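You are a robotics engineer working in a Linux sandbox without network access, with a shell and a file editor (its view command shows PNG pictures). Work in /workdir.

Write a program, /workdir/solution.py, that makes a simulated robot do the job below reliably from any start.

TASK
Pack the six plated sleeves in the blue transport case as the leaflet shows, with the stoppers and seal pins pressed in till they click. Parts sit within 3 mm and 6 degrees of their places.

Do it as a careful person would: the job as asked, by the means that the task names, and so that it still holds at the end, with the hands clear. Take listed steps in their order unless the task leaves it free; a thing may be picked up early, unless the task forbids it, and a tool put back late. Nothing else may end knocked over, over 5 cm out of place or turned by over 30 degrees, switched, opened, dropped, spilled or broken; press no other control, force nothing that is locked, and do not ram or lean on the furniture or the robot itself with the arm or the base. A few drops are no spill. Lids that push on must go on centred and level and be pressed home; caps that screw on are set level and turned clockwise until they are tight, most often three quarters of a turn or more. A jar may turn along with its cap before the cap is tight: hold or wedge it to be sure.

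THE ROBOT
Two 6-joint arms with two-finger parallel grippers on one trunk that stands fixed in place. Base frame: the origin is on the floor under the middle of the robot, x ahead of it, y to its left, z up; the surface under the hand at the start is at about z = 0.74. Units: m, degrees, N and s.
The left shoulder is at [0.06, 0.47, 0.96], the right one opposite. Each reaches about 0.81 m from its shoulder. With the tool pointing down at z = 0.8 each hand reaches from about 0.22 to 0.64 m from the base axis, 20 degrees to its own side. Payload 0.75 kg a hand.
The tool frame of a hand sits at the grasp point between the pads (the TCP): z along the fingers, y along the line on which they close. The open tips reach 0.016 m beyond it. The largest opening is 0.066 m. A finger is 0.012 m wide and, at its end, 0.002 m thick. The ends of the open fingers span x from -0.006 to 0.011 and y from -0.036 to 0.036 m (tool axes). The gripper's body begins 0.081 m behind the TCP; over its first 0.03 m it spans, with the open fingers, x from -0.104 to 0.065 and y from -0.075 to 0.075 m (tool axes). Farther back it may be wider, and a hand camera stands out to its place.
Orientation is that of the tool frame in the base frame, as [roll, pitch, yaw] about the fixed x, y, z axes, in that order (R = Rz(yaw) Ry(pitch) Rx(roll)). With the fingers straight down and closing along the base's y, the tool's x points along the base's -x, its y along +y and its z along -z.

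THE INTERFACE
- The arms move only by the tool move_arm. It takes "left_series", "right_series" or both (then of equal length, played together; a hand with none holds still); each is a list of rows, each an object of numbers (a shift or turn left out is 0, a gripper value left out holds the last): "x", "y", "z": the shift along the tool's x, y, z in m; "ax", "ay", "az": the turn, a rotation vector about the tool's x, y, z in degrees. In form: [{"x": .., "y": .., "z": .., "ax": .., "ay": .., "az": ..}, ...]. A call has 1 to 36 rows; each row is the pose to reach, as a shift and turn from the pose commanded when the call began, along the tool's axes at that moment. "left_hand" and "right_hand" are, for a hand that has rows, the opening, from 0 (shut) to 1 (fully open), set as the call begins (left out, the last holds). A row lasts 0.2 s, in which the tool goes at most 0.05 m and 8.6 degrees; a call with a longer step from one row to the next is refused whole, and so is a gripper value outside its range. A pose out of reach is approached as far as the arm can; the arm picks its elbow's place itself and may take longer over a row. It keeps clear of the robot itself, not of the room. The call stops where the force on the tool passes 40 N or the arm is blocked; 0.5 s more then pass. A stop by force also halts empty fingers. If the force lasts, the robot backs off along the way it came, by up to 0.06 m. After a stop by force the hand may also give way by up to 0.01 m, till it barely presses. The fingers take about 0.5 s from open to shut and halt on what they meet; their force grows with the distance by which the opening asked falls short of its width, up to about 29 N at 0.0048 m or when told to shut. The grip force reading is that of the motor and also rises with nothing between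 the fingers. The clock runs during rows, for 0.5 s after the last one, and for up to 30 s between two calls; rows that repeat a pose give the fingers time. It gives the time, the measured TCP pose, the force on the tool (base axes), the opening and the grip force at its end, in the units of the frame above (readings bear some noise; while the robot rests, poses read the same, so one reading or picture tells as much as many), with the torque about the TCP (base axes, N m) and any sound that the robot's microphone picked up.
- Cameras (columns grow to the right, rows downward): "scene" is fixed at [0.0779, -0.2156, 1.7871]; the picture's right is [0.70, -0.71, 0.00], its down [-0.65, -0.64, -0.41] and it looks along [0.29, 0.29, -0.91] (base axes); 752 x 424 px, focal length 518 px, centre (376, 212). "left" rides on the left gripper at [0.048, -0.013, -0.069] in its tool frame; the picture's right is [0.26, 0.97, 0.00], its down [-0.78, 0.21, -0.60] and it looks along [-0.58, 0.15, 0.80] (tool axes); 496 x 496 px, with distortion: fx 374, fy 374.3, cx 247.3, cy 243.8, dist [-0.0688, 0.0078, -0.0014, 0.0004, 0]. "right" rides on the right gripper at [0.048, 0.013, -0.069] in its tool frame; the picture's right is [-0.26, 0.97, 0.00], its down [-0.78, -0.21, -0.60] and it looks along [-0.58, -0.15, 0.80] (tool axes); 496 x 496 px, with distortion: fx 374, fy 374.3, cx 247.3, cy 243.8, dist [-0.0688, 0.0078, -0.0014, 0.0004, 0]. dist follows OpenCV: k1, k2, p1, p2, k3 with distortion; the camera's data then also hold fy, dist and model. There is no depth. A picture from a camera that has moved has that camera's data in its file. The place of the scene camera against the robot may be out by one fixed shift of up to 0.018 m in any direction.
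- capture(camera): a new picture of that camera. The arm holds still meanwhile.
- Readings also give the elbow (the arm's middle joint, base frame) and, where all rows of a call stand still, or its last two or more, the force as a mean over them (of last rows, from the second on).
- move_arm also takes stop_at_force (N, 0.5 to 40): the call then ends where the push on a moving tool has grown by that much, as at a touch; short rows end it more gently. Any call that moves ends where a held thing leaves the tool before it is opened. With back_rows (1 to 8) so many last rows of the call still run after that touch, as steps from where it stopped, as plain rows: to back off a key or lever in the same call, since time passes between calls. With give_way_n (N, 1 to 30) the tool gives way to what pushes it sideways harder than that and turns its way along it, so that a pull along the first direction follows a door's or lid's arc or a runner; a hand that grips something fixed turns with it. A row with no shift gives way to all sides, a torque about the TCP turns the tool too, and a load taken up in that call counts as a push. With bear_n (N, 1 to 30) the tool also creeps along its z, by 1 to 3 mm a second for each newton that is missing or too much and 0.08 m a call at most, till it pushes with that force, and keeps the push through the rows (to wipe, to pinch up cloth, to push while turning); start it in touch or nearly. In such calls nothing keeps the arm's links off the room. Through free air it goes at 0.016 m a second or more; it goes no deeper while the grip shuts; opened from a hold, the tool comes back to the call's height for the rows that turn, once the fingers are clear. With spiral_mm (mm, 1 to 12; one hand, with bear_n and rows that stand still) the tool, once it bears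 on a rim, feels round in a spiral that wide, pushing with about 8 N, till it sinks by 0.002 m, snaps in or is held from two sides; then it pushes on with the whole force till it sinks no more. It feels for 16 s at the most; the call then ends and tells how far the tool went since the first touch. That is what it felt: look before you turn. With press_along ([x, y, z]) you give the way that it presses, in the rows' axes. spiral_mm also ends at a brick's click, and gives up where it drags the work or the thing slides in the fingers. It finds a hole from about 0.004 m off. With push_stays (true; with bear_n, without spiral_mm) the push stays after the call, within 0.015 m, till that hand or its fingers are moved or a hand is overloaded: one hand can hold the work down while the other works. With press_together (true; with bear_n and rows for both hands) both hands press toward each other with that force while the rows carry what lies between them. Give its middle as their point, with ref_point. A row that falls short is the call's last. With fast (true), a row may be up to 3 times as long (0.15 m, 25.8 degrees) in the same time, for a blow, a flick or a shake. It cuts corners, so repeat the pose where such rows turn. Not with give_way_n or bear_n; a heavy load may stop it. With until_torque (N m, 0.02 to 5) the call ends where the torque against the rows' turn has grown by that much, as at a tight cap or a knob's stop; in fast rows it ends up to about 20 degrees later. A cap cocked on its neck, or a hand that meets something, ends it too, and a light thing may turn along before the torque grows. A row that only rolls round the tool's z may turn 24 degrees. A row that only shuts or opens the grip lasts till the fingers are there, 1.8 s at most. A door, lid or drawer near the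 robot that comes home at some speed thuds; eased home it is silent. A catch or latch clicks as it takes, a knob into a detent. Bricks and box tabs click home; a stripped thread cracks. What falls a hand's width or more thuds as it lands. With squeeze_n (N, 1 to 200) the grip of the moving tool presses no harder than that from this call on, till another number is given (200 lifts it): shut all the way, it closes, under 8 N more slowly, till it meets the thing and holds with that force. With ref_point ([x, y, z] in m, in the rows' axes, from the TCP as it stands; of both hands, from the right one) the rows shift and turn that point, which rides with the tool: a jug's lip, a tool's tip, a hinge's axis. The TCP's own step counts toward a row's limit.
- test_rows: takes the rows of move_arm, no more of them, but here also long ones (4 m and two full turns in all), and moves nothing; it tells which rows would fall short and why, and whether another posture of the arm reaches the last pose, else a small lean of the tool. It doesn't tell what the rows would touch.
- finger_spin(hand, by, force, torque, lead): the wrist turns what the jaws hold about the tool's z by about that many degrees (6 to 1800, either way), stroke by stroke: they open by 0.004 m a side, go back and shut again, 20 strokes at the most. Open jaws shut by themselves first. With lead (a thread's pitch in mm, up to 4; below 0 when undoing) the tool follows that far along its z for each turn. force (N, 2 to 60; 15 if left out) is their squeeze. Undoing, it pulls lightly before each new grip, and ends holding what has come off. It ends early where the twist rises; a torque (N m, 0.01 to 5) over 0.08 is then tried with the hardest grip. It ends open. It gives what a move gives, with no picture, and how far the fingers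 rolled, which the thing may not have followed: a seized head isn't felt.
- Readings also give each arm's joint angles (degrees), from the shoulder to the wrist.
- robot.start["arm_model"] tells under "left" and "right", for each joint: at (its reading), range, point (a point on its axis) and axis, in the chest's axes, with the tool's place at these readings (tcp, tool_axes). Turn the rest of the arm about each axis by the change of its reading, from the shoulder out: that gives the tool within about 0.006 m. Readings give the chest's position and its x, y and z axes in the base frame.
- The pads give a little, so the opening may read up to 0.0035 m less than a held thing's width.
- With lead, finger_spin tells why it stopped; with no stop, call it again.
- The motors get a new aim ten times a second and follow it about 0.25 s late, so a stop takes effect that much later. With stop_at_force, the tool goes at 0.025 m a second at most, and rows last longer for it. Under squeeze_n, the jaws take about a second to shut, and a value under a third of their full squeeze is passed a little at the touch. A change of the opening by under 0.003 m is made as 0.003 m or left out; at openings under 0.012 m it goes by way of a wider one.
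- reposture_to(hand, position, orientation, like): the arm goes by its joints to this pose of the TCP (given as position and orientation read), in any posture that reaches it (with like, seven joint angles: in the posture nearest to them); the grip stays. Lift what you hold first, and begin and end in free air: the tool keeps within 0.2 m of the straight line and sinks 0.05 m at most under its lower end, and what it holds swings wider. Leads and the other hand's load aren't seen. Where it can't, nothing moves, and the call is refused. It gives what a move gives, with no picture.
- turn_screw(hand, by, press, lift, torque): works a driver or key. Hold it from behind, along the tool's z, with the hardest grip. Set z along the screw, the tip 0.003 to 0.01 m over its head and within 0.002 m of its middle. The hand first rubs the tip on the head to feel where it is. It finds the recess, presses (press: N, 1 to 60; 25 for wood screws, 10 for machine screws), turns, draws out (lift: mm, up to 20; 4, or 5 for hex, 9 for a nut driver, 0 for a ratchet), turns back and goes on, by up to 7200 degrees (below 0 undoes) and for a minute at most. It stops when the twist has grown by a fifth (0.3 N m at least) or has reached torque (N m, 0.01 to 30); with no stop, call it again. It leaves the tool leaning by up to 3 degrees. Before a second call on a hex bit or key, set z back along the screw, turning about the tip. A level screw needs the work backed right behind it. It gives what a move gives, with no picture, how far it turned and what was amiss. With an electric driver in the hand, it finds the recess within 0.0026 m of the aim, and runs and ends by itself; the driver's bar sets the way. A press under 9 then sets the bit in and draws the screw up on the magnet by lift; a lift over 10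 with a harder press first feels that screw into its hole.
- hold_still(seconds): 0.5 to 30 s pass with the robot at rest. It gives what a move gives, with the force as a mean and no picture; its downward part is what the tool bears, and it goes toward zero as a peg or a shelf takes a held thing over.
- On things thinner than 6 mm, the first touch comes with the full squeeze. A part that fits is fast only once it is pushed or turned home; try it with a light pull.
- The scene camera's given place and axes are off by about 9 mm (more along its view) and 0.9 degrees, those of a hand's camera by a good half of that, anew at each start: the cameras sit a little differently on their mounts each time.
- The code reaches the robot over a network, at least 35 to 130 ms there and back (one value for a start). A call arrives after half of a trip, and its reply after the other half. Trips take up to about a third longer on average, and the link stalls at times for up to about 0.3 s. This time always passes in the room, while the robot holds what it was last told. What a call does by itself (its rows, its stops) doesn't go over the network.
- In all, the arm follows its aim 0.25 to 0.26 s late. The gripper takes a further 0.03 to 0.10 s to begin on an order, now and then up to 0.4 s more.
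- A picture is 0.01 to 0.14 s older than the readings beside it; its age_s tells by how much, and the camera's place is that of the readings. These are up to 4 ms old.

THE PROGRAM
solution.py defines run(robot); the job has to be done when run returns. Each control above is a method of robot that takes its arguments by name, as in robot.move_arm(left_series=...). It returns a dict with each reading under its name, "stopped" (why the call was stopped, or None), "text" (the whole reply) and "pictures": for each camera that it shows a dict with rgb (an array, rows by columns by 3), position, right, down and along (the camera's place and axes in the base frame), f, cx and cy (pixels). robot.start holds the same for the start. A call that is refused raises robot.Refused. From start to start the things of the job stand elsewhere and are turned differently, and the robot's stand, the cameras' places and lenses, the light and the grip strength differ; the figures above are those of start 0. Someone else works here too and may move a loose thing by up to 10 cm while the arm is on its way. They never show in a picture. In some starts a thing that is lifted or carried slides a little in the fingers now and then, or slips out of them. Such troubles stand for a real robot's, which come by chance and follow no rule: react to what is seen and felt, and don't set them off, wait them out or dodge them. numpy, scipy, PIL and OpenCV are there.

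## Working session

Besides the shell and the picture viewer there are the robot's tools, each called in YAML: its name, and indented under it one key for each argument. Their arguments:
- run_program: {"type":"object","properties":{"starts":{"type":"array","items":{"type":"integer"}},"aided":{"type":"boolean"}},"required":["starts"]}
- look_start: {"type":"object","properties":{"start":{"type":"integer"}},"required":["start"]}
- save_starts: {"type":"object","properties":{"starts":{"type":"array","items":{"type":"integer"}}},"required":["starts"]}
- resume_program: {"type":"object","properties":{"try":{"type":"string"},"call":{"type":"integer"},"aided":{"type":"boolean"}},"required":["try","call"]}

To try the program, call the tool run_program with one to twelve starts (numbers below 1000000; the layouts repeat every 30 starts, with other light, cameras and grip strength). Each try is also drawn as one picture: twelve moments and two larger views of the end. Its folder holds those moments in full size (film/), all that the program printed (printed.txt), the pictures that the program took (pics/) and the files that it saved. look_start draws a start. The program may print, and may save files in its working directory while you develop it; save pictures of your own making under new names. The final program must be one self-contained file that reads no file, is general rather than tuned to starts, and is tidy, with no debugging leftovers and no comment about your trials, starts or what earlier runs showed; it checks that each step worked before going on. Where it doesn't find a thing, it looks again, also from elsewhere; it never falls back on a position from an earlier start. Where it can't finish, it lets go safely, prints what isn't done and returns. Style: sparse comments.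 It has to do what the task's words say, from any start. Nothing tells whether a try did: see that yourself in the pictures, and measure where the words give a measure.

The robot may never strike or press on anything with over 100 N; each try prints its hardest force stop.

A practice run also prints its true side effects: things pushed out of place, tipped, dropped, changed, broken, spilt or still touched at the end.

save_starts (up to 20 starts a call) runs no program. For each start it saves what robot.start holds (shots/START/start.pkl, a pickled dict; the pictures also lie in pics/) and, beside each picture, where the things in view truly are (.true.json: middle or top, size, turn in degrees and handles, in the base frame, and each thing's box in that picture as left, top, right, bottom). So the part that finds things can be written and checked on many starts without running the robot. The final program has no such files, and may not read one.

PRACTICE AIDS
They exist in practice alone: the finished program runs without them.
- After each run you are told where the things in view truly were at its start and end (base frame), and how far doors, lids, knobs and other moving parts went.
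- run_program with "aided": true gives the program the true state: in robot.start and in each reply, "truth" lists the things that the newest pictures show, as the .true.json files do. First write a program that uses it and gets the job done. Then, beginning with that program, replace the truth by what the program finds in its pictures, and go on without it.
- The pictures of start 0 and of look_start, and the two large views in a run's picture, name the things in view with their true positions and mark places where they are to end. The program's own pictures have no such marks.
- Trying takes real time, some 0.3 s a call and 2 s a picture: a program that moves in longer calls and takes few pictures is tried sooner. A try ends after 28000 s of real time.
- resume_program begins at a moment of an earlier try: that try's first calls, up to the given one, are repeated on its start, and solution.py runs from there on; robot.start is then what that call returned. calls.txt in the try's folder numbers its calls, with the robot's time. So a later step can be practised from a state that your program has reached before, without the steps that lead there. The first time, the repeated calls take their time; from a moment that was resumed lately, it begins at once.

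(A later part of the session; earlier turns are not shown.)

run_program:
  starts: [113,114,115,116,117,118,119,120]
  aided: false

```text
start 113: the program ran to its end; ended at 1702 s after 876 calls; force stops 0; side effects: none; picture: runs/043_start113/film.png
truly, at the start (base frame, m): transport case middle [0.471, -0.032, 0.76], turned -94.0 degrees; long divider middle [0.619, 0.223, 0.765], turned -101.0 degrees; short divider middle [0.55, 0.236, 0.765], turned -101.0 degrees; short divider middle [0.585, 0.23, 0.765], turned -101.0 degrees; plated sleeve middle [0.399, 0.396, 0.769], turned 18.0 degrees; plated sleeve middle [0.374, 0.157, 0.769], turned 4.0 degrees; plated sleeve middle [0.335, 0.407, 0.769], turned -115.0 degrees; plated sleeve middle [0.316, 0.198, 0.769], turned 15.0 degrees; plated sleeve middle [0.34, 0.296, 0.769], turned 140.0 degrees; plated sleeve middle [0.405, 0.255, 0.769], turned 151.0 degrees; clear hood middle [0.568, -0.365, 0.784], turned 77.0 degrees; green stopper middle [0.582, -0.137, 0.753], turned -130.0 degrees; green stopper middle [0.581, 0.057, 0.753], turned 7.0 degrees; green stopper middle [0.368, -0.164, 0.753], turned -164.0 degrees; green stopper middle [0.559, -0.205, 0.753], turned 118.0 degrees; green stopper middle [0.298, -0.097, 0.753], turned -40.0 degrees
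truly, at the end (base frame, m): transport case middle [0.438, 0.063, 0.76], turned -89.0 degrees; long divider middle [0.438, 0.063, 0.761], turned -89.0 degrees; short divider middle [0.437, 0.086, 0.761], turned 1.0 degrees; short divider middle [0.438, 0.041, 0.761], turned 1.0 degrees; plated sleeve middle [0.459, 0.064, 0.773], turned -33.0 degrees; plated sleeve middle [0.459, 0.109, 0.773], turned 15.0 degrees; plated sleeve middle [0.461, 0.019, 0.773], turned 165.0 degrees; plated sleeve middle [0.415, 0.017, 0.773], turned 13.0 degrees; plated sleeve middle [0.415, 0.107, 0.773], turned 129.0 degrees; plated sleeve middle [0.414, 0.063, 0.773], turned 113.0 degrees; clear hood middle [0.438, 0.063, 0.804], turned 91.0 degrees; green stopper middle [0.461, 0.019, 0.805], turned -119.0 degrees; green stopper middle [0.459, 0.109, 0.805], turned 20.0 degrees; green stopper middle [0.414, 0.063, 0.805], turned -43.0 degrees; green stopper middle [0.415, 0.017, 0.805], turned 148.0 degrees; green stopper middle [0.459, 0.064, 0.805], turned 13.0 degrees
The case is packed and sealed.

start 114: the program ran to its end; ended at 1767 s after 906 calls; force stops 0; side effects: none; picture: runs/043_start114/film.png
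truly, at the start (base frame, m): transport case middle [0.521, 0.015, 0.76], turned -180.0 degrees; long divider middle [0.607, 0.171, 0.765], turned -87.0 degrees; short divider middle [0.537, 0.167, 0.765], turned -87.0 degrees; short divider middle [0.572, 0.169, 0.765], turned -87.0 degrees; plated sleeve middle [0.338, 0.201, 0.769], turned -49.0 degrees; plated sleeve middle [0.319, 0.379, 0.769], turned -172.0 degrees; plated sleeve middle [0.439, 0.325, 0.769], turned 5.0 degrees; plated sleeve middle [0.368, 0.066, 0.769], turned -5.0 degrees; plated sleeve middle [0.351, 0.139, 0.769], turned -70.0 degrees; plated sleeve middle [0.47, 0.226, 0.769], turned -143.0 degrees; clear hood middle [0.558, -0.329, 0.784], turned -110.0 degrees; green stopper middle [0.3, 0.059, 0.753], turned -89.0 degrees; green stopper middle [0.375, -0.319, 0.753], turned 114.0 degrees; green stopper middle [0.43, -0.282, 0.753], turned -97.0 degrees; green stopper middle [0.331, -0.205, 0.753], turned 28.0 degrees; green stopper middle [0.562, -0.166, 0.753], turned 18.0 degrees
truly, at the end (base frame, m): transport case middle [0.447, 0.084, 0.76], turned 107.0 degrees; long divider middle [0.447, 0.084, 0.761], turned -73.0 degrees; short divider middle [0.441, 0.106, 0.761], turned 16.0 degrees; short divider middle [0.454, 0.063, 0.761], turned 17.0 degrees; plated sleeve middle [0.455, 0.134, 0.773], turned -30.0 degrees; plated sleeve middle [0.469, 0.092, 0.773], turned 170.0 degrees; plated sleeve middle [0.439, 0.035, 0.773], turned -20.0 degrees; plated sleeve middle [0.482, 0.046, 0.773], turned -13.0 degrees; plated sleeve middle [0.425, 0.077, 0.773], turned -63.0 degrees; plated sleeve middle [0.413, 0.121, 0.773], turned -155.0 degrees; clear hood middle [0.447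, 0.085, 0.804], turned -73.0 degrees; green stopper middle [0.413, 0.121, 0.805], turned -86.0 degrees; green stopper middle [0.455, 0.134, 0.805], turned 169.0 degrees; green stopper middle [0.482, 0.046, 0.805], turned 30.0 degrees; green stopper middle [0.469, 0.092, 0.805], turned 161.0 degrees; green stopper middle [0.425, 0.077, 0.805], turned 71.0 degrees
The case is packed and sealed.

start 115: the program ran to its end; ended at 1572 s after 856 calls; force stops 0; side effects: none; picture: runs/043_start115/film.png
truly, at the start (base frame, m): transport case middle [0.5, 0.13, 0.76], turned -90.0 degrees; long divider middle [0.557, 0.414, 0.765], turned -71.0 degrees; short divider middle [0.491, 0.391, 0.765], turned -71.0 degrees; short divider middle [0.524, 0.403, 0.765], turned -71.0 degrees; plated sleeve middle [0.399, 0.262, 0.769], turned 153.0 degrees; plated sleeve middle [0.383, 0.43, 0.769], turned -157.0 degrees; plated sleeve middle [0.636, 0.531, 0.769], turned 59.0 degrees; plated sleeve middle [0.616, -0.038, 0.769], turned -55.0 degrees; plated sleeve middle [0.715, 0.415, 0.769], turned 77.0 degrees; plated sleeve middle [0.625, 0.235, 0.769], turned -36.0 degrees; clear hood middle [0.567, -0.219, 0.784], turned 100.0 degrees; green stopper middle [0.395, 0.045, 0.753], turned 32.0 degrees; green stopper middle [0.29, -0.054, 0.753], turned 24.0 degrees; green stopper middle [0.427, -0.045, 0.753], turned -116.0 degrees; green stopper middle [0.601, 0.074, 0.753], turned 46.0 degrees; green stopper middle [0.454, -0.106, 0.753], turned -12.0 degrees
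truly, at the end (base frame, m): transport case middle [0.505, 0.125, 0.76], turned -90.0 degrees; long divider middle [0.505, 0.126, 0.761], turned -90.0 degrees; plated sleeve middle [0.482, 0.171, 0.773], turned 146.0 degrees; plated sleeve middle [0.482, 0.126, 0.773], turned 163.0 degrees; plated sleeve middle [0.527, 0.17, 0.773], turned 26.0 degrees; plated sleeve middle [0.483, 0.08, 0.773], turned 20.0 degrees; plated sleeve middle [0.528, 0.081, 0.773], turned -50.0 degrees; clear hood middle [0.506, 0.125, 0.804], turned 90.0 degrees; green stopper middle [0.482, 0.171, 0.805], turned 42.0 degrees; green stopper middle [0.527, 0.17, 0.805], turned 94.0 degrees; green stopper middle [0.528, 0.081, 0.805], turned -98.0 degrees; green stopper middle [0.482, 0.126, 0.805], turned -29.0 degrees; green stopper middle [0.483, 0.08, 0.805], turned 63.0 degrees; green stopper middle [0.528, 0.126, 0.805], turned 176.0 degrees; seal pin middle [0.506, 0.028, 0.766], turned -124.0 degrees; seal pin middle [0.504, 0.223, 0.766], turned 80.0 degrees
The case is packed and sealed.

start 116: the program ran to its end; ended at 1840 s after 918 calls; force stops 0; side effects: none; picture: runs/043_start116/film.png
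truly, at the start (base frame, m): transport case middle [0.513, 0.13, 0.76], turned -89.0 degrees; long divider middle [0.569, 0.335, 0.765], turned -93.0 degrees; short divider middle [0.499, 0.339, 0.765], turned -93.0 degrees; short divider middle [0.534, 0.337, 0.765], turned -93.0 degrees; plated sleeve middle [0.38, -0.049, 0.769], turned 125.0 degrees; plated sleeve middle [0.432, 0.294, 0.769], turned -27.0 degrees; plated sleeve middle [0.381, 0.361, 0.769], turned 125.0 degrees; plated sleeve middle [0.328, 0.457, 0.769], turned 45.0 degrees; plated sleeve middle [0.323, 0.367, 0.769], turned 4.0 degrees; plated sleeve middle [0.342, 0.271, 0.769], turned -98.0 degrees; clear hood middle [0.53, -0.211, 0.784], turned -158.0 degrees; green stopper middle [0.37, -0.111, 0.753], turned -18.0 degrees; green stopper middle [0.404, 0.197, 0.753], turned -68.0 degrees; green stopper middle [0.626, -0.003, 0.753], turned 159.0 degrees; green stopper middle [0.631, 0.177, 0.753], turned 167.0 degrees; green stopper middle [0.641, -0.058, 0.753], turned -174.0 degrees
truly, at the end (base frame, m): transport case middle [0.515, 0.13, 0.76], turned -89.0 degrees; long divider middle [0.515, 0.13, 0.761], turned -89.0 degrees; short divider middle [0.516, 0.107, 0.761], turned 1.0 degrees; short divider middle [0.514, 0.153, 0.761], turned 1.0 degrees; plated sleeve middle [0.537, 0.086, 0.773], turned 150.0 degrees; plated sleeve middle [0.493, 0.129, 0.773], turned -58.0 degrees; plated sleeve middle [0.537, 0.175, 0.773], turned 123.0 degrees; plated sleeve middle [0.537, 0.13, 0.773], turned 52.0 degrees; plated sleeve middle [0.493, 0.084, 0.773], turned 26.0 degrees; plated sleeve middle [0.491, 0.175, 0.773], turned -99.0 degrees; clear hood middle [0.516, 0.129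, 0.804], turned 91.0 degrees; green stopper middle [0.537, 0.086, 0.805], turned 10.0 degrees; green stopper middle [0.491, 0.175, 0.805], turned -65.0 degrees; green stopper middle [0.493, 0.084, 0.805], turned 154.0 degrees; green stopper middle [0.493, 0.129, 0.805], turned 152.0 degrees; green stopper middle [0.537, 0.175, 0.805], turned 100.0 degrees
The case is packed and sealed.

start 117: the program ran to its end; ended at 1724 s after 892 calls; force stops 0; side effects: none; picture: runs/043_start117/film.png
truly, at the start (base frame, m): transport case middle [0.524, 0.015, 0.76], turned -5.0 degrees; long divider middle [0.618, 0.344, 0.765], turned -106.0 degrees; short divider middle [0.551, 0.364, 0.765], turned -106.0 degrees; short divider middle [0.584, 0.354, 0.765], turned -106.0 degrees; plated sleeve middle [0.275, 0.272, 0.769], turned -114.0 degrees; plated sleeve middle [0.468, 0.365, 0.769], turned -37.0 degrees; plated sleeve middle [0.322, 0.188, 0.769], turned -25.0 degrees; plated sleeve middle [0.572, 0.174, 0.769], turned -134.0 degrees; plated sleeve middle [0.488, 0.204, 0.769], turned 52.0 degrees; plated sleeve middle [0.371, 0.413, 0.769], turned 154.0 degrees; clear hood middle [0.612, -0.223, 0.784], turned -95.0 degrees; green stopper middle [0.386, -0.14, 0.753], turned -87.0 degrees; green stopper middle [0.347, -0.227, 0.753], turned 123.0 degrees; green stopper middle [0.277, -0.027, 0.753], turned -31.0 degrees; green stopper middle [0.336, -0.006, 0.753], turned -103.0 degrees; green stopper middle [0.295, 0.108, 0.753], turned 69.0 degrees
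truly, at the end (base frame, m): transport case middle [0.434, 0.097, 0.76], turned -74.0 degrees; long divider middle [0.434, 0.097, 0.761], turned 106.0 degrees; short divider middle [0.428, 0.118, 0.761], turned -164.0 degrees; short divider middle [0.441, 0.075, 0.761], turned -164.0 degrees; plated sleeve middle [0.442, 0.148, 0.773], turned -93.0 degrees; plated sleeve middle [0.401, 0.135, 0.773], turned -66.0 degrees; plated sleeve middle [0.425, 0.047, 0.773], turned -26.0 degrees; plated sleeve middle [0.456, 0.104, 0.773], turned 153.0 degrees; plated sleeve middle [0.468, 0.06, 0.773], turned 57.0 degrees; plated sleeve middle [0.413, 0.09, 0.773], turned 118.0 degrees; clear hood middle [0.435, 0.097, 0.804], turned -74.0 degrees; green stopper middle [0.468, 0.06, 0.805], turned -178.0 degrees; green stopper middle [0.442, 0.148, 0.805], turned 157.0 degrees; green stopper middle [0.456, 0.104, 0.805], turned 44.0 degrees; green stopper middle [0.413, 0.09, 0.805], turned -111.0 degrees; green stopper middle [0.401, 0.135, 0.805], turned 58.0 degrees
The case is packed and sealed.

start 118: the program ran to its end; ended at 2061 s after 1047 calls; force stops 0; side effects: none; picture: runs/043_start118/film.png
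truly, at the start (base frame, m): transport case middle [0.5, -0.22, 0.76], turned -90.0 degrees; long divider middle [0.61, 0.052, 0.765], turned -86.0 degrees; short divider middle [0.54, 0.047, 0.765], turned -86.0 degrees; short divider middle [0.575, 0.049, 0.765], turned -86.0 degrees; plated sleeve middle [0.634, -0.241, 0.769], turned -148.0 degrees; plated sleeve middle [0.413, 0.029, 0.769], turned 132.0 degrees; plated sleeve middle [0.329, -0.101, 0.769], turned 125.0 degrees; plated sleeve middle [0.592, -0.097, 0.769], turned -115.0 degrees; plated sleeve middle [0.365, 0.13, 0.769], turned -48.0 degrees; plated sleeve middle [0.325, 0.214, 0.769], turned -7.0 degrees; clear hood middle [0.486, -0.519, 0.784], turned -58.0 degrees; green stopper middle [0.64, -0.36, 0.753], turned -141.0 degrees; green stopper middle [0.378, -0.296, 0.753], turned -3.0 degrees; green stopper middle [0.309, -0.595, 0.753], turned -15.0 degrees; green stopper middle [0.271, -0.282, 0.753], turned -169.0 degrees; green stopper middle [0.33, -0.445, 0.753], turned -68.0 degrees
truly, at the end (base frame, m): transport case middle [0.446, 0.174, 0.76], turned -74.0 degrees; long divider middle [0.446, 0.174, 0.761], turned -74.0 degrees; short divider middle [0.44, 0.196, 0.761], turned 16.0 degrees; plated sleeve middle [0.412, 0.213, 0.773], turned -72.0 degrees; plated sleeve middle [0.436, 0.125, 0.773], turned 143.0 degrees; plated sleeve middle [0.425, 0.169, 0.773], turned 166.0 degrees; plated sleeve middle [0.48, 0.137, 0.773], turned -75.0 degrees; plated sleeve middle [0.456, 0.225, 0.773], turned -34.0 degrees; plated sleeve middle [0.467, 0.181, 0.773], turned 50.0 degrees; clear hood middle [0.447, 0.174, 0.804], turned 106.0 degrees; green stopper middle [0.425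, 0.169, 0.805], turned -77.0 degrees; green stopper middle [0.456, 0.225, 0.805], turned 20.0 degrees; green stopper middle [0.467, 0.181, 0.805], turned 116.0 degrees; green stopper middle [0.48, 0.137, 0.805], turned -86.0 degrees; green stopper middle [0.412, 0.213, 0.805], turned 38.0 degrees; green stopper middle [0.436, 0.125, 0.805], turned -23.0 degrees
The case is packed and sealed.

start 119: the program ran to its end; ended at 2188 s after 1060 calls; force stops 0; side effects: none; picture: runs/043_start119/film.png
truly, at the start (base frame, m): transport case middle [0.513, -0.146, 0.76], turned -91.0 degrees; long divider middle [0.6, 0.112, 0.765], turned -88.0 degrees; short divider middle [0.53, 0.11, 0.765], turned -88.0 degrees; short divider middle [0.565, 0.111, 0.765], turned -88.0 degrees; plated sleeve middle [0.533, 0.292, 0.769], turned -129.0 degrees; plated sleeve middle [0.372, -0.025, 0.769], turned -2.0 degrees; plated sleeve middle [0.443, 0.299, 0.769], turned 175.0 degrees; plated sleeve middle [0.358, 0.033, 0.769], turned 68.0 degrees; plated sleeve middle [0.424, 0.07, 0.769], turned -79.0 degrees; plated sleeve middle [0.33, 0.176, 0.769], turned 153.0 degrees; clear hood middle [0.514, -0.461, 0.784], turned -3.0 degrees; green stopper middle [0.441, -0.303, 0.753], turned 179.0 degrees; green stopper middle [0.307, -0.36, 0.753], turned 172.0 degrees; green stopper middle [0.273, -0.265, 0.753], turned 132.0 degrees; green stopper middle [0.6, -0.272, 0.753], turned 101.0 degrees; green stopper middle [0.506, -0.312, 0.753], turned 180.0 degrees
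truly, at the end (base frame, m): transport case middle [0.452, 0.179, 0.76], turned -120.0 degrees; long divider middle [0.452, 0.179, 0.761], turned 60.0 degrees; short divider middle [0.441, 0.159, 0.761], turned -30.0 degrees; short divider middle [0.463, 0.199, 0.761], turned -29.0 degrees; plated sleeve middle [0.47, 0.168, 0.773], turned -137.0 degrees; plated sleeve middle [0.454, 0.229, 0.773], turned -19.0 degrees; plated sleeve middle [0.411, 0.15, 0.773], turned 129.0 degrees; plated sleeve middle [0.494, 0.206, 0.773], turned 45.0 degrees; plated sleeve middle [0.449, 0.128, 0.773], turned -115.0 degrees; plated sleeve middle [0.433, 0.189, 0.773], turned 172.0 degrees; clear hood middle [0.453, 0.179, 0.804], turned 60.0 degrees; green stopper middle [0.449, 0.128, 0.805], turned -122.0 degrees; green stopper middle [0.494, 0.206, 0.805], turned -125.0 degrees; green stopper middle [0.47, 0.168, 0.805], turned -158.0 degrees; green stopper middle [0.411, 0.15, 0.805], turned 86.0 degrees; green stopper middle [0.454, 0.229, 0.805], turned -90.0 degrees
The case is packed and sealed.

start 120: the program ran to its end; ended at 1895 s after 944 calls; force stops 0; side effects: none; picture: runs/043_start120/film.png
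truly, at the start (base frame, m): transport case middle [0.47, 0.047, 0.76], turned -92.0 degrees; long divider middle [0.62, 0.336, 0.765], turned -99.0 degrees; short divider middle [0.551, 0.347, 0.765], turned -99.0 degrees; short divider middle [0.585, 0.341, 0.765], turned -99.0 degrees; plated sleeve middle [0.382, 0.3, 0.769], turned -156.0 degrees; plated sleeve middle [0.447, 0.339, 0.769], turned 55.0 degrees; plated sleeve middle [0.456, 0.237, 0.769], turned 55.0 degrees; plated sleeve middle [0.308, 0.28, 0.769], turned -2.0 degrees; plated sleeve middle [0.637, 0.192, 0.769], turned -14.0 degrees; plated sleeve middle [0.317, 0.364, 0.769], turned -62.0 degrees; clear hood middle [0.359, -0.275, 0.784], turned -105.0 degrees; green stopper middle [0.36, 0.178, 0.753], turned -108.0 degrees; green stopper middle [0.261, 0.119, 0.753], turned -68.0 degrees; green stopper middle [0.281, 0.058, 0.753], turned -131.0 degrees; green stopper middle [0.297, -0.08, 0.753], turned 102.0 degrees; green stopper middle [0.483, -0.173, 0.753], turned -141.0 degrees
truly, at the end (base frame, m): transport case middle [0.438, 0.077, 0.76], turned -91.0 degrees; long divider middle [0.438, 0.077, 0.761], turned -91.0 degrees; short divider middle [0.439, 0.099, 0.761], turned 0.0 degrees; short divider middle [0.438, 0.054, 0.761], turned -1.0 degrees; plated sleeve middle [0.462, 0.122, 0.773], turned -167.0 degrees; plated sleeve middle [0.415, 0.031, 0.773], turned 17.0 degrees; plated sleeve middle [0.417, 0.078, 0.773], turned 30.0 degrees; plated sleeve middle [0.461, 0.076, 0.773], turned -43.0 degrees; plated sleeve middle [0.46, 0.031, 0.773], turned -34.0 degrees; plated sleeve middle [0.417, 0.122, 0.773], turned -84.0 degrees; clear hood middle [0.439,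 0.077, 0.804], turned 89.0 degrees; green stopper middle [0.417, 0.122, 0.805], turned -101.0 degrees; green stopper middle [0.462, 0.122, 0.805], turned -114.0 degrees; green stopper middle [0.417, 0.078, 0.805], turned -61.0 degrees; green stopper middle [0.461, 0.076, 0.805], turned 150.0 degrees; green stopper middle [0.46, 0.031, 0.805], turned -48.0 degrees
The case is packed and sealed.
```

```bash
cd /workdir && ls runs/043_start113 runs/043_start113/film; head -c 1500 runs/043_start113/calls.txt; echo; tail -3 runs/043_start113/calls.txt | cut -c1-400; cat ends.py; cat runs/043_start113/printed.txt
```

```text
runs/043_start113:
calls.txt
film
film.png
pics
printed.txt
solution.py

runs/043_start113/film:
00_0s.png
01_43s.png
02_107s.png
03_168s.png
04_275s.png
05_392s.png
06_616s.png
07_844s.png
08_1040s.png
09_1216s.png
10_1499s.png
11_1702s.png
1 4.5 s move_arm
2 5.4 s reposture_to
3 10.6 s move_arm
4 11.3 s reposture_to
5 14.9 s move_arm
6 14.9 s capture
7 17.9 s move_arm
8 17.9 s capture
9 20.7 s move_arm
10 20.8 s capture
11 26.1 s move_arm
12 26.2 s capture
13 29.6 s move_arm
14 29.6 s capture
15 36.1 s move_arm
16 39.9 s move_arm
17 39.9 s capture
18 42.7 s move_arm
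19 42.8 s capture
20 45.7 s move_arm
21 45.8 s capture
22 51.1 s move_arm
23 51.2 s capture
24 54.6 s move_arm
25 54.6 s capture
26 61.1 s move_arm
27 64.1 s move_arm
28 64.2 s capture
29 67.9 s move_arm
30 68.0 s capture
31 71.9 s move_arm
32 72.0 s capture
33 75.6 s move_arm
34 75.6 s capture
35 79.8 s move_arm
36 79.9 s capture
37 83.6 s move_arm
38 83.7 s capture
39 87.5 s move_arm
40 87.5 s capture
41 92.1 s move_arm
42 95.1 s move_arm
43 95.1 s capture
44 99.3 s move_arm
45 99.3 s capture
46 103.1 s move_arm
47 103.2 s capture
48 106.8 s move_arm
49 107.0 s capture
50 110.9 s move_arm
51 111.0 s capture
52 114.8 s move_arm
53 114.8 s capture
54 118.6 s move_arm
55 118.6 s capture
56 125.8 s move_arm
57 131.9 s move_arm
58 131.9 s capture
59 137.4 s move_arm
60 137.4 s capture
61 145.2 s move_arm
62 151.4 s move_arm
63 151.4 s capture
64 159.3 s move_arm
65 167.1 s move_arm
66 168.4 s move_arm
67 168.5 s capture
68 174.5 s move_arm
69 174.5 s capture
70 179.1 s move_arm
71 179.2 s capture
72 183.8 s move_arm
73 183.8 s capture
74 190.5 s move_arm
75 194.6 s move_arm
76 194.7 s capture
77 202.6 s move_arm
78 209.9 s move_arm
79 209.9 s capture
8
874 1693.8 s move_arm
875 1701.0 s move_arm
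876 1702.2 s move_arm
import sys,glob,cv2,numpy as np
# last hand pictures + last film frame of each try in a run
rows=[]
for d in sorted(glob.glob('runs/%03d_start*'%int(sys.argv[1]))):
    im=cv2.imread(sorted(glob.glob(d+'/film/*.png'))[-1])
    b,g,r=[im[...,k].astype(float) for k in range(3)]
    red=(r>1.9*g)&(r>1.9*b)&(r>90); red[:,:int(im.shape[1]*.3)]=0
    green=(g>1.15*r)&(g>1.02*b)&(g>60); green[:,:int(im.shape[1]*.33)]=0
    ys,xs=np.nonzero(green); x,y=(int(np.median(xs)),int(np.median(ys))) if len(xs) else (im.shape[1]//2,im.shape[0]//2)
    h=int(im.shape[1]*.1); c=np.pad(im,((h,h),(h,h),(0,0)))[y:y+2*h,x:x+2*h]
    c=cv2.resize(c,(320,320),interpolation=cv2.INTER_CUBIC); cv2.putText(c,d.split('_')[-1],(4,16),0,.55,(255,255,255),2); rows.append(c)
while len(rows)%4: rows.append(rows[0]*0)
cv2.imwrite('v/a.png',np.vstack([np.hstack(rows[i:i+4]) for i in range(0,len(rows),4)]))
The case is packed and sealed.
```

run_program:
  starts: [121,122,123,124,125,126,127,128]
  aided: false

```text
start 121: the program ran to its end; ended at 2142 s after 1151 calls; force stops 5, the hardest at 42 N; side effects: none; picture: runs/044_start121/film.png
truly, at the start (base frame, m): transport case middle [0.589, -0.048, 0.76], turned -86.0 degrees; long divider middle [0.602, 0.24, 0.765], turned -91.0 degrees; short divider middle [0.532, 0.241, 0.765], turned -91.0 degrees; short divider middle [0.567, 0.24, 0.765], turned -91.0 degrees; plated sleeve middle [0.348, 0.205, 0.769], turned 65.0 degrees; plated sleeve middle [0.473, 0.182, 0.769], turned -63.0 degrees; plated sleeve middle [0.285, 0.054, 0.769], turned 151.0 degrees; plated sleeve middle [0.627, 0.101, 0.769], turned 78.0 degrees; plated sleeve middle [0.47, 0.342, 0.769], turned 121.0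 degrees; plated sleeve middle [0.43, -0.02, 0.769], turned 166.0 degrees; clear hood middle [0.581, -0.313, 0.784], turned 118.0 degrees; green stopper middle [0.431, -0.111, 0.753], turned 166.0 degrees; green stopper middle [0.362, -0.375, 0.753], turned 130.0 degrees; green stopper middle [0.319, -0.174, 0.753], turned 98.0 degrees; green stopper middle [0.428, -0.27, 0.753], turned 112.0 degrees; green stopper middle [0.498, -0.116, 0.753], turned -173.0 degrees
truly, at the end (base frame, m): transport case middle [0.441, 0.101, 0.76], turned -55.0 degrees; long divider middle [0.441, 0.101, 0.761], turned -55.0 degrees; short divider middle [0.429, 0.12, 0.761], turned 35.0 degrees; short divider middle [0.454, 0.083, 0.761], turned 35.0 degrees; plated sleeve middle [0.423, 0.089, 0.773], turned 60.0 degrees; plated sleeve middle [0.449, 0.052, 0.773], turned -128.0 degrees; plated sleeve middle [0.433, 0.151, 0.773], turned -155.0 degrees; plated sleeve middle [0.396, 0.124, 0.773], turned 91.0 degrees; clear hood middle [0.441, 0.101, 0.804], turned 125.0 degrees; green stopper middle [0.423, 0.089, 0.805], turned 140.0 degrees; green stopper middle [0.433, 0.151, 0.805], turned 115.0 degrees; green stopper middle [0.396, 0.124, 0.805], turned 4.0 degrees; green stopper middle [0.459, 0.114, 0.805], turned -102.0 degrees; green stopper middle [0.449, 0.052, 0.805], turned 179.0 degrees; green stopper middle [0.485, 0.076, 0.805], turned 97.0 degrees; seal pin middle [0.496, 0.021, 0.766], turned -59.0 degrees
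The case is packed and sealed.

start 122: the program ran to its end; ended at 1795 s after 943 calls; force stops 0; side effects: none; picture: runs/044_start122/film.png
truly, at the start (base frame, m): transport case middle [0.506, 0.115, 0.76], turned -39.0 degrees; long divider middle [0.6, 0.33, 0.765], turned -90.0 degrees; short divider middle [0.53, 0.33, 0.765], turned -90.0 degrees; short divider middle [0.565, 0.33, 0.765], turned -90.0 degrees; plated sleeve middle [0.385, 0.364, 0.769], turned -162.0 degrees; plated sleeve middle [0.477, 0.447, 0.769], turned 125.0 degrees; plated sleeve middle [0.462, 0.339, 0.769], turned -37.0 degrees; plated sleeve middle [0.653, 0.285, 0.769], turned -134.0 degrees; plated sleeve middle [0.394, 0.268, 0.769], turned 170.0 degrees; plated sleeve middle [0.302, 0.196, 0.769], turned -127.0 degrees; clear hood middle [0.613, -0.231, 0.784], turned -128.0 degrees; green stopper middle [0.621, -0.038, 0.753], turned 11.0 degrees; green stopper middle [0.404, -0.092, 0.753], turned 174.0 degrees; green stopper middle [0.369, -0.04, 0.753], turned 158.0 degrees; green stopper middle [0.546, -0.072, 0.753], turned -157.0 degrees; green stopper middle [0.659, 0.077, 0.753], turned 29.0 degrees
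truly, at the end (base frame, m): transport case middle [0.448, 0.095, 0.76], turned -75.0 degrees; long divider middle [0.448, 0.095, 0.761], turned -75.0 degrees; short divider middle [0.442, 0.117, 0.761], turned 15.0 degrees; short divider middle [0.454, 0.073, 0.761], turned 15.0 degrees; plated sleeve middle [0.469, 0.101, 0.773], turned -155.0 degrees; plated sleeve middle [0.458, 0.143, 0.773], turned 101.0 degrees; plated sleeve middle [0.427, 0.09, 0.773], turned -64.0 degrees; plated sleeve middle [0.48, 0.058, 0.773], turned 145.0 degrees; plated sleeve middle [0.438, 0.044, 0.773], turned 153.0 degrees; plated sleeve middle [0.416, 0.132, 0.773], turned -125.0 degrees; clear hood middle [0.449, 0.094, 0.804], turned -75.0 degrees; green stopper middle [0.416, 0.132, 0.805], turned 46.0 degrees; green stopper middle [0.48, 0.058, 0.805], turned 175.0 degrees; green stopper middle [0.469, 0.101, 0.805], turned 169.0 degrees; green stopper middle [0.438, 0.044, 0.805], turned -141.0 degrees; green stopper middle [0.458, 0.143, 0.805], turned -31.0 degrees
The case is packed and sealed.

start 123: the program ran to its end; ended at 1708 s after 853 calls; force stops 0; side effects: none; picture: runs/044_start123/film.png
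truly, at the start (base frame, m): transport case middle [0.556, 0.004, 0.76], turned 85.0 degrees; long divider middle [0.629, 0.224, 0.765], turned -90.0 degrees; short divider middle [0.559, 0.224, 0.765], turned -90.0 degrees; short divider middle [0.594, 0.224, 0.765], turned -90.0 degrees; plated sleeve middle [0.418, 0.354, 0.769], turned -48.0 degrees; plated sleeve middle [0.484, 0.393, 0.769], turned 42.0 degrees; plated sleeve middle [0.337, 0.264, 0.769], turned 115.0 degrees; plated sleeve middle [0.437, 0.092, 0.769], turned 10.0 degrees; plated sleeve middle [0.444, 0.271, 0.769], turned 144.0 degrees; plated sleeve middle [0.391, 0.167, 0.769], turned -166.0 degrees; clear hood middle [0.646, -0.305, 0.784], turned 159.0 degrees; green stopper middle [0.336, 0.177, 0.753], turned 109.0 degrees; green stopper middle [0.568, -0.158, 0.753], turned -133.0 degrees; green stopper middle [0.468, -0.144, 0.753], turned 111.0 degrees; green stopper middle [0.368, -0.153, 0.753], turned 147.0 degrees; green stopper middle [0.473, -0.252, 0.753], turned 157.0 degrees
truly, at the end (base frame, m): transport case middle [0.463, -0.016, 0.76], turned 77.0 degrees; long divider middle [0.463, -0.017, 0.761], turned -103.0 degrees; short divider middle [0.468, 0.005, 0.761], turned -13.0 degrees; short divider middle [0.458, -0.038, 0.761], turned -13.0 degrees; plated sleeve middle [0.475, -0.066, 0.773], turned 177.0 degrees; plated sleeve middle [0.431, -0.056, 0.773], turned -52.0 degrees; plated sleeve middle [0.484, -0.022, 0.773], turned -50.0 degrees; plated sleeve middle [0.451, 0.033, 0.773], turned 22.0 degrees; plated sleeve middle [0.495, 0.021, 0.773], turned 98.0 degrees; plated sleeve middle [0.442, -0.012, 0.773], turned 139.0 degrees; clear hood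 middle [0.463, -0.016, 0.804], turned -104.0 degrees; green stopper middle [0.451, 0.033, 0.805], turned 72.0 degrees; green stopper middle [0.475, -0.066, 0.805], turned -123.0 degrees; green stopper middle [0.484, -0.022, 0.805], turned 82.0 degrees; green stopper middle [0.442, -0.012, 0.805], turned 179.0 degrees; green stopper middle [0.431, -0.056, 0.805], turned 175.0 degrees
The case is packed and sealed.

start 124: the program ran to its end; ended at 1988 s after 988 calls; force stops 0; side effects: none; picture: runs/044_start124/film.png
truly, at the start (base frame, m): transport case middle [0.512, -0.071, 0.76], turned -168.0 degrees; long divider middle [0.582, 0.214, 0.765], turned -108.0 degrees; short divider middle [0.516, 0.235, 0.765], turned -108.0 degrees; short divider middle [0.549, 0.224, 0.765], turned -108.0 degrees; plated sleeve middle [0.421, 0.183, 0.769], turned -74.0 degrees; plated sleeve middle [0.583, 0.09, 0.769], turned 105.0 degrees; plated sleeve middle [0.342, 0.208, 0.769], turned 20.0 degrees; plated sleeve middle [0.29, -0.02, 0.769], turned 78.0 degrees; plated sleeve middle [0.407, 0.125, 0.769], turned -18.0 degrees; plated sleeve middle [0.381, 0.279, 0.769], turned 103.0 degrees; clear hood middle [0.669, -0.318, 0.784], turned 25.0 degrees; green stopper middle [0.306, 0.142, 0.753], turned -83.0 degrees; green stopper middle [0.357, -0.129, 0.753], turned -84.0 degrees; green stopper middle [0.379, -0.27, 0.753], turned 117.0 degrees; green stopper middle [0.497, -0.228, 0.753], turned -51.0 degrees; green stopper middle [0.394, -0.2, 0.753], turned -5.0 degrees
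truly, at the end (base frame, m): transport case middle [0.449, 0.012, 0.76], turned -90.0 degrees; long divider middle [0.449, 0.012, 0.761], turned -90.0 degrees; short divider middle [0.449, 0.034, 0.761], turned 0.0 degrees; short divider middle [0.449, -0.011, 0.761], turned 0.0 degrees; plated sleeve middle [0.472, 0.056, 0.773], turned -57.0 degrees; plated sleeve middle [0.426, -0.034, 0.773], turned 76.0 degrees; plated sleeve middle [0.471, -0.033, 0.773], turned -73.0 degrees; plated sleeve middle [0.427, 0.057, 0.773], turned 88.0 degrees; plated sleeve middle [0.426, 0.012, 0.773], turned -33.0 degrees; clear hood middle [0.449, 0.012, 0.804], turned 90.0 degrees; green stopper middle [0.427, 0.057, 0.805], turned -95.0 degrees; green stopper middle [0.426, 0.012, 0.805], turned -115.0 degrees; green stopper middle [0.472, 0.056, 0.805], turned 18.0 degrees; green stopper middle [0.426, -0.034, 0.805], turned -29.0 degrees; green stopper middle [0.47, 0.01, 0.805], turned -92.0 degrees; green stopper middle [0.471, -0.033, 0.805], turned -69.0 degrees
The case is packed and sealed.

start 125: the program ran to its end; ended at 1701 s after 906 calls; force stops 0; side effects: none; picture: runs/044_start125/film.png
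truly, at the start (base frame, m): transport case middle [0.545, 0.001, 0.76], turned 88.0 degrees; long divider middle [0.582, 0.306, 0.765], turned -96.0 degrees; short divider middle [0.513, 0.313, 0.765], turned -96.0 degrees; short divider middle [0.548, 0.309, 0.765], turned -96.0 degrees; plated sleeve middle [0.407, 0.173, 0.769], turned -162.0 degrees; plated sleeve middle [0.566, 0.447, 0.769], turned 8.0 degrees; plated sleeve middle [0.307, 0.354, 0.769], turned 99.0 degrees; plated sleeve middle [0.608, 0.168, 0.769], turned 10.0 degrees; plated sleeve middle [0.474, 0.164, 0.769], turned 74.0 degrees; plated sleeve middle [0.29, 0.165, 0.769], turned 174.0 degrees; clear hood middle [0.57, -0.24, 0.784], turned -90.0 degrees; green stopper middle [0.352, -0.206, 0.753], turned 113.0 degrees; green stopper middle [0.293, -0.187, 0.753], turned -22.0 degrees; green stopper middle [0.388, -0.062, 0.753], turned -80.0 degrees; green stopper middle [0.486, -0.338, 0.753], turned 96.0 degrees; green stopper middle [0.31, -0.3, 0.753], turned -116.0 degrees
truly, at the end (base frame, m): transport case middle [0.474, 0.039, 0.76], turned 60.0 degrees; long divider middle [0.474, 0.039, 0.761], turned -120.0 degrees; short divider middle [0.485, 0.058, 0.761], turned -30.0 degrees; short divider middle [0.463, 0.019, 0.761], turned -30.0 degrees; plated sleeve middle [0.477, 0.09, 0.773], turned -160.0 degrees; plated sleeve middle [0.455, 0.051, 0.773], turned -112.0 degrees; plated sleeve middle [0.494, 0.028, 0.773], turned -170.0 degrees; plated sleeve middle [0.516, 0.067, 0.773], turned -1.0 degrees; plated sleeve middle [0.433, 0.011, 0.773], turned 59.0 degrees; plated sleeve middle [0.471, -0.012, 0.773], turned -86.0 degrees; clear hood middle [0.475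, 0.039, 0.804], turned -120.0 degrees; green stopper middle [0.455, 0.051, 0.805], turned 10.0 degrees; green stopper middle [0.494, 0.028, 0.805], turned -138.0 degrees; green stopper middle [0.433, 0.011, 0.805], turned -91.0 degrees; green stopper middle [0.471, -0.012, 0.805], turned 91.0 degrees; green stopper middle [0.516, 0.067, 0.805], turned 90.0 degrees
The case is packed and sealed.

start 126: the program ran to its end; ended at 2230 s after 1042 calls; force stops 0; side effects: none; picture: runs/044_start126/film.png
truly, at the start (base frame, m): transport case middle [0.556, 0.001, 0.76], turned -92.0 degrees; long divider middle [0.658, 0.224, 0.765], turned -95.0 degrees; short divider middle [0.588, 0.23, 0.765], turned -95.0 degrees; short divider middle [0.623, 0.227, 0.765], turned -95.0 degrees; plated sleeve middle [0.518, 0.158, 0.769], turned -126.0 degrees; plated sleeve middle [0.648, -0.038, 0.769], turned -18.0 degrees; plated sleeve middle [0.624, 0.343, 0.769], turned -112.0 degrees; plated sleeve middle [0.412, -0.13, 0.769], turned -37.0 degrees; plated sleeve middle [0.342, -0.067, 0.769], turned -168.0 degrees; plated sleeve middle [0.648, 0.102, 0.769], turned -156.0 degrees; clear hood middle [0.542, -0.358, 0.784], turned 117.0 degrees; green stopper middle [0.534, -0.192, 0.753], turned 106.0 degrees; green stopper middle [0.41, -0.318, 0.753], turned 176.0 degrees; green stopper middle [0.33, -0.157, 0.753], turned 161.0 degrees; green stopper middle [0.726, -0.291, 0.753], turned -46.0 degrees; green stopper middle [0.446, 0.153, 0.753], turned -148.0 degrees
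truly, at the end (base frame, m): transport case middle [0.538, 0.014, 0.76], turned -88.0 degrees; long divider middle [0.538, 0.014, 0.761], turned -88.0 degrees; short divider middle [0.537, 0.037, 0.761], turned 2.0 degrees; short divider middle [0.539, -0.008, 0.761], turned 2.0 degrees; plated sleeve middle [0.515, 0.014, 0.773], turned -169.0 degrees; plated sleeve middle [0.562, -0.029, 0.773], turned -31.0 degrees; plated sleeve middle [0.513, 0.058, 0.773], turned -133.0 degrees; plated sleeve middle [0.516, -0.031, 0.773], turned -73.0 degrees; plated sleeve middle [0.558, 0.06, 0.773], turned -136.0 degrees; plated sleeve middle [0.56, 0.016, 0.773], turned 168.0 degrees; clear hood middle [0.537, 0.015, 0.804], turned -88.0 degrees; green stopper middle [0.516, -0.031, 0.805], turned 144.0 degrees; green stopper middle [0.562, -0.029, 0.805], turned -60.0 degrees; green stopper middle [0.558, 0.06, 0.805], turned -171.0 degrees; green stopper middle [0.56, 0.016, 0.805], turned -22.0 degrees; green stopper middle [0.513, 0.058, 0.805], turned 179.0 degrees
The case is packed and sealed.

start 127: the program ran to its end; ended at 1722 s after 900 calls; force stops 0; side effects: none; picture: runs/044_start127/film.png
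truly, at the start (base frame, m): transport case middle [0.498, 0.08, 0.76], turned 85.0 degrees; long divider middle [0.618, 0.357, 0.765], turned -97.0 degrees; short divider middle [0.548, 0.366, 0.765], turned -97.0 degrees; short divider middle [0.583, 0.361, 0.765], turned -97.0 degrees; plated sleeve middle [0.411, 0.287, 0.769], turned -82.0 degrees; plated sleeve middle [0.603, 0.22, 0.769], turned 131.0 degrees; plated sleeve middle [0.303, 0.322, 0.769], turned 169.0 degrees; plated sleeve middle [0.333, 0.257, 0.769], turned -135.0 degrees; plated sleeve middle [0.476, 0.346, 0.769], turned -146.0 degrees; plated sleeve middle [0.629, 0.492, 0.769], turned 75.0 degrees; clear hood middle [0.615, -0.213, 0.784], turned -52.0 degrees; green stopper middle [0.347, -0.021, 0.753], turned -166.0 degrees; green stopper middle [0.431, -0.248, 0.753], turned -1.0 degrees; green stopper middle [0.462, -0.067, 0.753], turned 79.0 degrees; green stopper middle [0.423, -0.169, 0.753], turned 120.0 degrees; green stopper middle [0.599, 0.084, 0.753], turned 23.0 degrees
truly, at the end (base frame, m): transport case middle [0.508, 0.077, 0.76], turned 87.0 degrees; long divider middle [0.508, 0.077, 0.761], turned -93.0 degrees; short divider middle [0.509, 0.099, 0.761], turned -4.0 degrees; short divider middle [0.507, 0.054, 0.761], turned -3.0 degrees; plated sleeve middle [0.489, 0.122, 0.773], turned -93.0 degrees; plated sleeve middle [0.528, 0.03, 0.773], turned 140.0 degrees; plated sleeve middle [0.531, 0.075, 0.773], turned -144.0 degrees; plated sleeve middle [0.482, 0.033, 0.773], turned -109.0 degrees; plated sleeve middle [0.487, 0.078, 0.773], turned 179.0 degrees; plated sleeve middle [0.532, 0.121, 0.773], turned 46.0 degrees; clear hood middle [0.508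, 0.076, 0.804], turned 87.0 degrees; green stopper middle [0.487, 0.078, 0.805], turned -146.0 degrees; green stopper middle [0.531, 0.075, 0.805], turned 36.0 degrees; green stopper middle [0.482, 0.033, 0.805], turned 54.0 degrees; green stopper middle [0.528, 0.03, 0.805], turned -137.0 degrees; green stopper middle [0.532, 0.121, 0.805], turned 37.0 degrees
The case is packed and sealed.

start 128: the program ran to its end; ended at 1901 s after 967 calls; force stops 0; side effects: none; picture: runs/044_start128/film.png
truly, at the start (base frame, m): transport case middle [0.462, -0.029, 0.76], turned 104.0 degrees; long divider middle [0.609, 0.227, 0.765], turned -82.0 degrees; short divider middle [0.54, 0.217, 0.765], turned -82.0 degrees; short divider middle [0.574, 0.222, 0.765], turned -82.0 degrees; plated sleeve middle [0.574, 0.006, 0.769], turned -73.0 degrees; plated sleeve middle [0.354, 0.391, 0.769], turned 157.0 degrees; plated sleeve middle [0.436, 0.147, 0.769], turned -84.0 degrees; plated sleeve middle [0.412, 0.31, 0.769], turned -164.0 degrees; plated sleeve middle [0.423, 0.241, 0.769], turned -96.0 degrees; plated sleeve middle [0.295, 0.276, 0.769], turned -64.0 degrees; clear hood middle [0.568, -0.297, 0.784], turned -94.0 degrees; green stopper middle [0.4, -0.185, 0.753], turned -101.0 degrees; green stopper middle [0.597, -0.091, 0.753], turned -2.0 degrees; green stopper middle [0.352, -0.11, 0.753], turned -9.0 degrees; green stopper middle [0.293, -0.079, 0.753], turned -28.0 degrees; green stopper middle [0.347, -0.31, 0.753], turned -22.0 degrees
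truly, at the end (base frame, m): transport case middle [0.397, 0.057, 0.76], turned 136.0 degrees; long divider middle [0.397, 0.057, 0.761], turned -44.0 degrees; short divider middle [0.381, 0.072, 0.761], turned -134.0 degrees; short divider middle [0.413, 0.041, 0.761], turned -134.0 degrees; plated sleeve middle [0.414, 0.009, 0.773], turned -22.0 degrees; plated sleeve middle [0.348, 0.072, 0.773], turned 120.0 degrees; plated sleeve middle [0.444, 0.041, 0.773], turned -84.0 degrees; plated sleeve middle [0.381, 0.041, 0.773], turned 141.0 degrees; plated sleeve middle [0.412, 0.073, 0.773], turned -116.0 degrees; plated sleeve middle [0.379, 0.103, 0.773], turned -101.0 degrees; clear hood middle [0.397, 0.056, 0.804], turned -43.0 degrees; green stopper middle [0.381, 0.041, 0.805], turned -43.0 degrees; green stopper middle [0.444, 0.041, 0.805], turned 19.0 degrees; green stopper middle [0.414, 0.009, 0.805], turned 21.0 degrees; green stopper middle [0.348, 0.072, 0.805], turned 8.0 degrees; green stopper middle [0.412, 0.073, 0.805], turned 112.0 degrees
The case is packed and sealed.
```

```bash
cd /workdir && python3 ends.py 43 && cp v/a.png v/e43.png && python3 ends.py 44 && cp v/a.png v/e44.png; for d in runs/04[34]_start*; do echo $d $(cut -d' ' -f4- $d/calls.txt | sort | uniq -c | tr '\n' ';'); done; grep -n reposture runs/044_start121/calls.txt; ls runs/044_start121/pics | head -5; ls runs/044_start121/pics | wc -l; ls runs/044_start121/film; cmp solution.py runs/044_start121/solution.py
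```

```text
runs/043_start113 168 capture; 706 move_arm; 2 reposture_to;
runs/043_start114 175 capture; 729 move_arm; 2 reposture_to;
runs/043_start115 169 capture; 685 move_arm; 2 reposture_to;
runs/043_start116 176 capture; 740 move_arm; 2 reposture_to;
runs/043_start117 172 capture; 718 move_arm; 2 reposture_to;
runs/043_start118 201 capture; 844 move_arm; 2 reposture_to;
runs/043_start119 205 capture; 853 move_arm; 2 reposture_to;
runs/043_start120 180 capture; 761 move_arm; 3 reposture_to;
runs/044_start121 203 capture; 941 move_arm; 7 reposture_to;
runs/044_start122 180 capture; 761 move_arm; 2 reposture_to;
runs/044_start123 161 capture; 690 move_arm; 2 reposture_to;
runs/044_start124 182 capture; 804 move_arm; 2 reposture_to;
runs/044_start125 177 capture; 727 move_arm; 2 reposture_to;
runs/044_start126 183 capture; 857 move_arm; 2 reposture_to;
runs/044_start127 172 capture; 726 move_arm; 2 reposture_to;
runs/044_start128 186 capture; 778 move_arm; 3 reposture_to;
2:2 6.3 s reposture_to
4:4 13.3 s reposture_to
932:932 1840.5 s reposture_to
962:962 1875.3 s reposture_to
1021:1021 1948.2 s reposture_to
1058:1058 1995.1 s reposture_to
1085:1085 2027.7 s reposture_to
000_left.json
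000_left.png
000_right.json
000_right.png
000_scene.json
412
00_0s.png
01_63s.png
02_109s.png
03_198s.png
04_338s.png
05_502s.png
06_766s.png
07_993s.png
08_1222s.png
09_1508s.png
10_1765s.png
11_2142s.png
```

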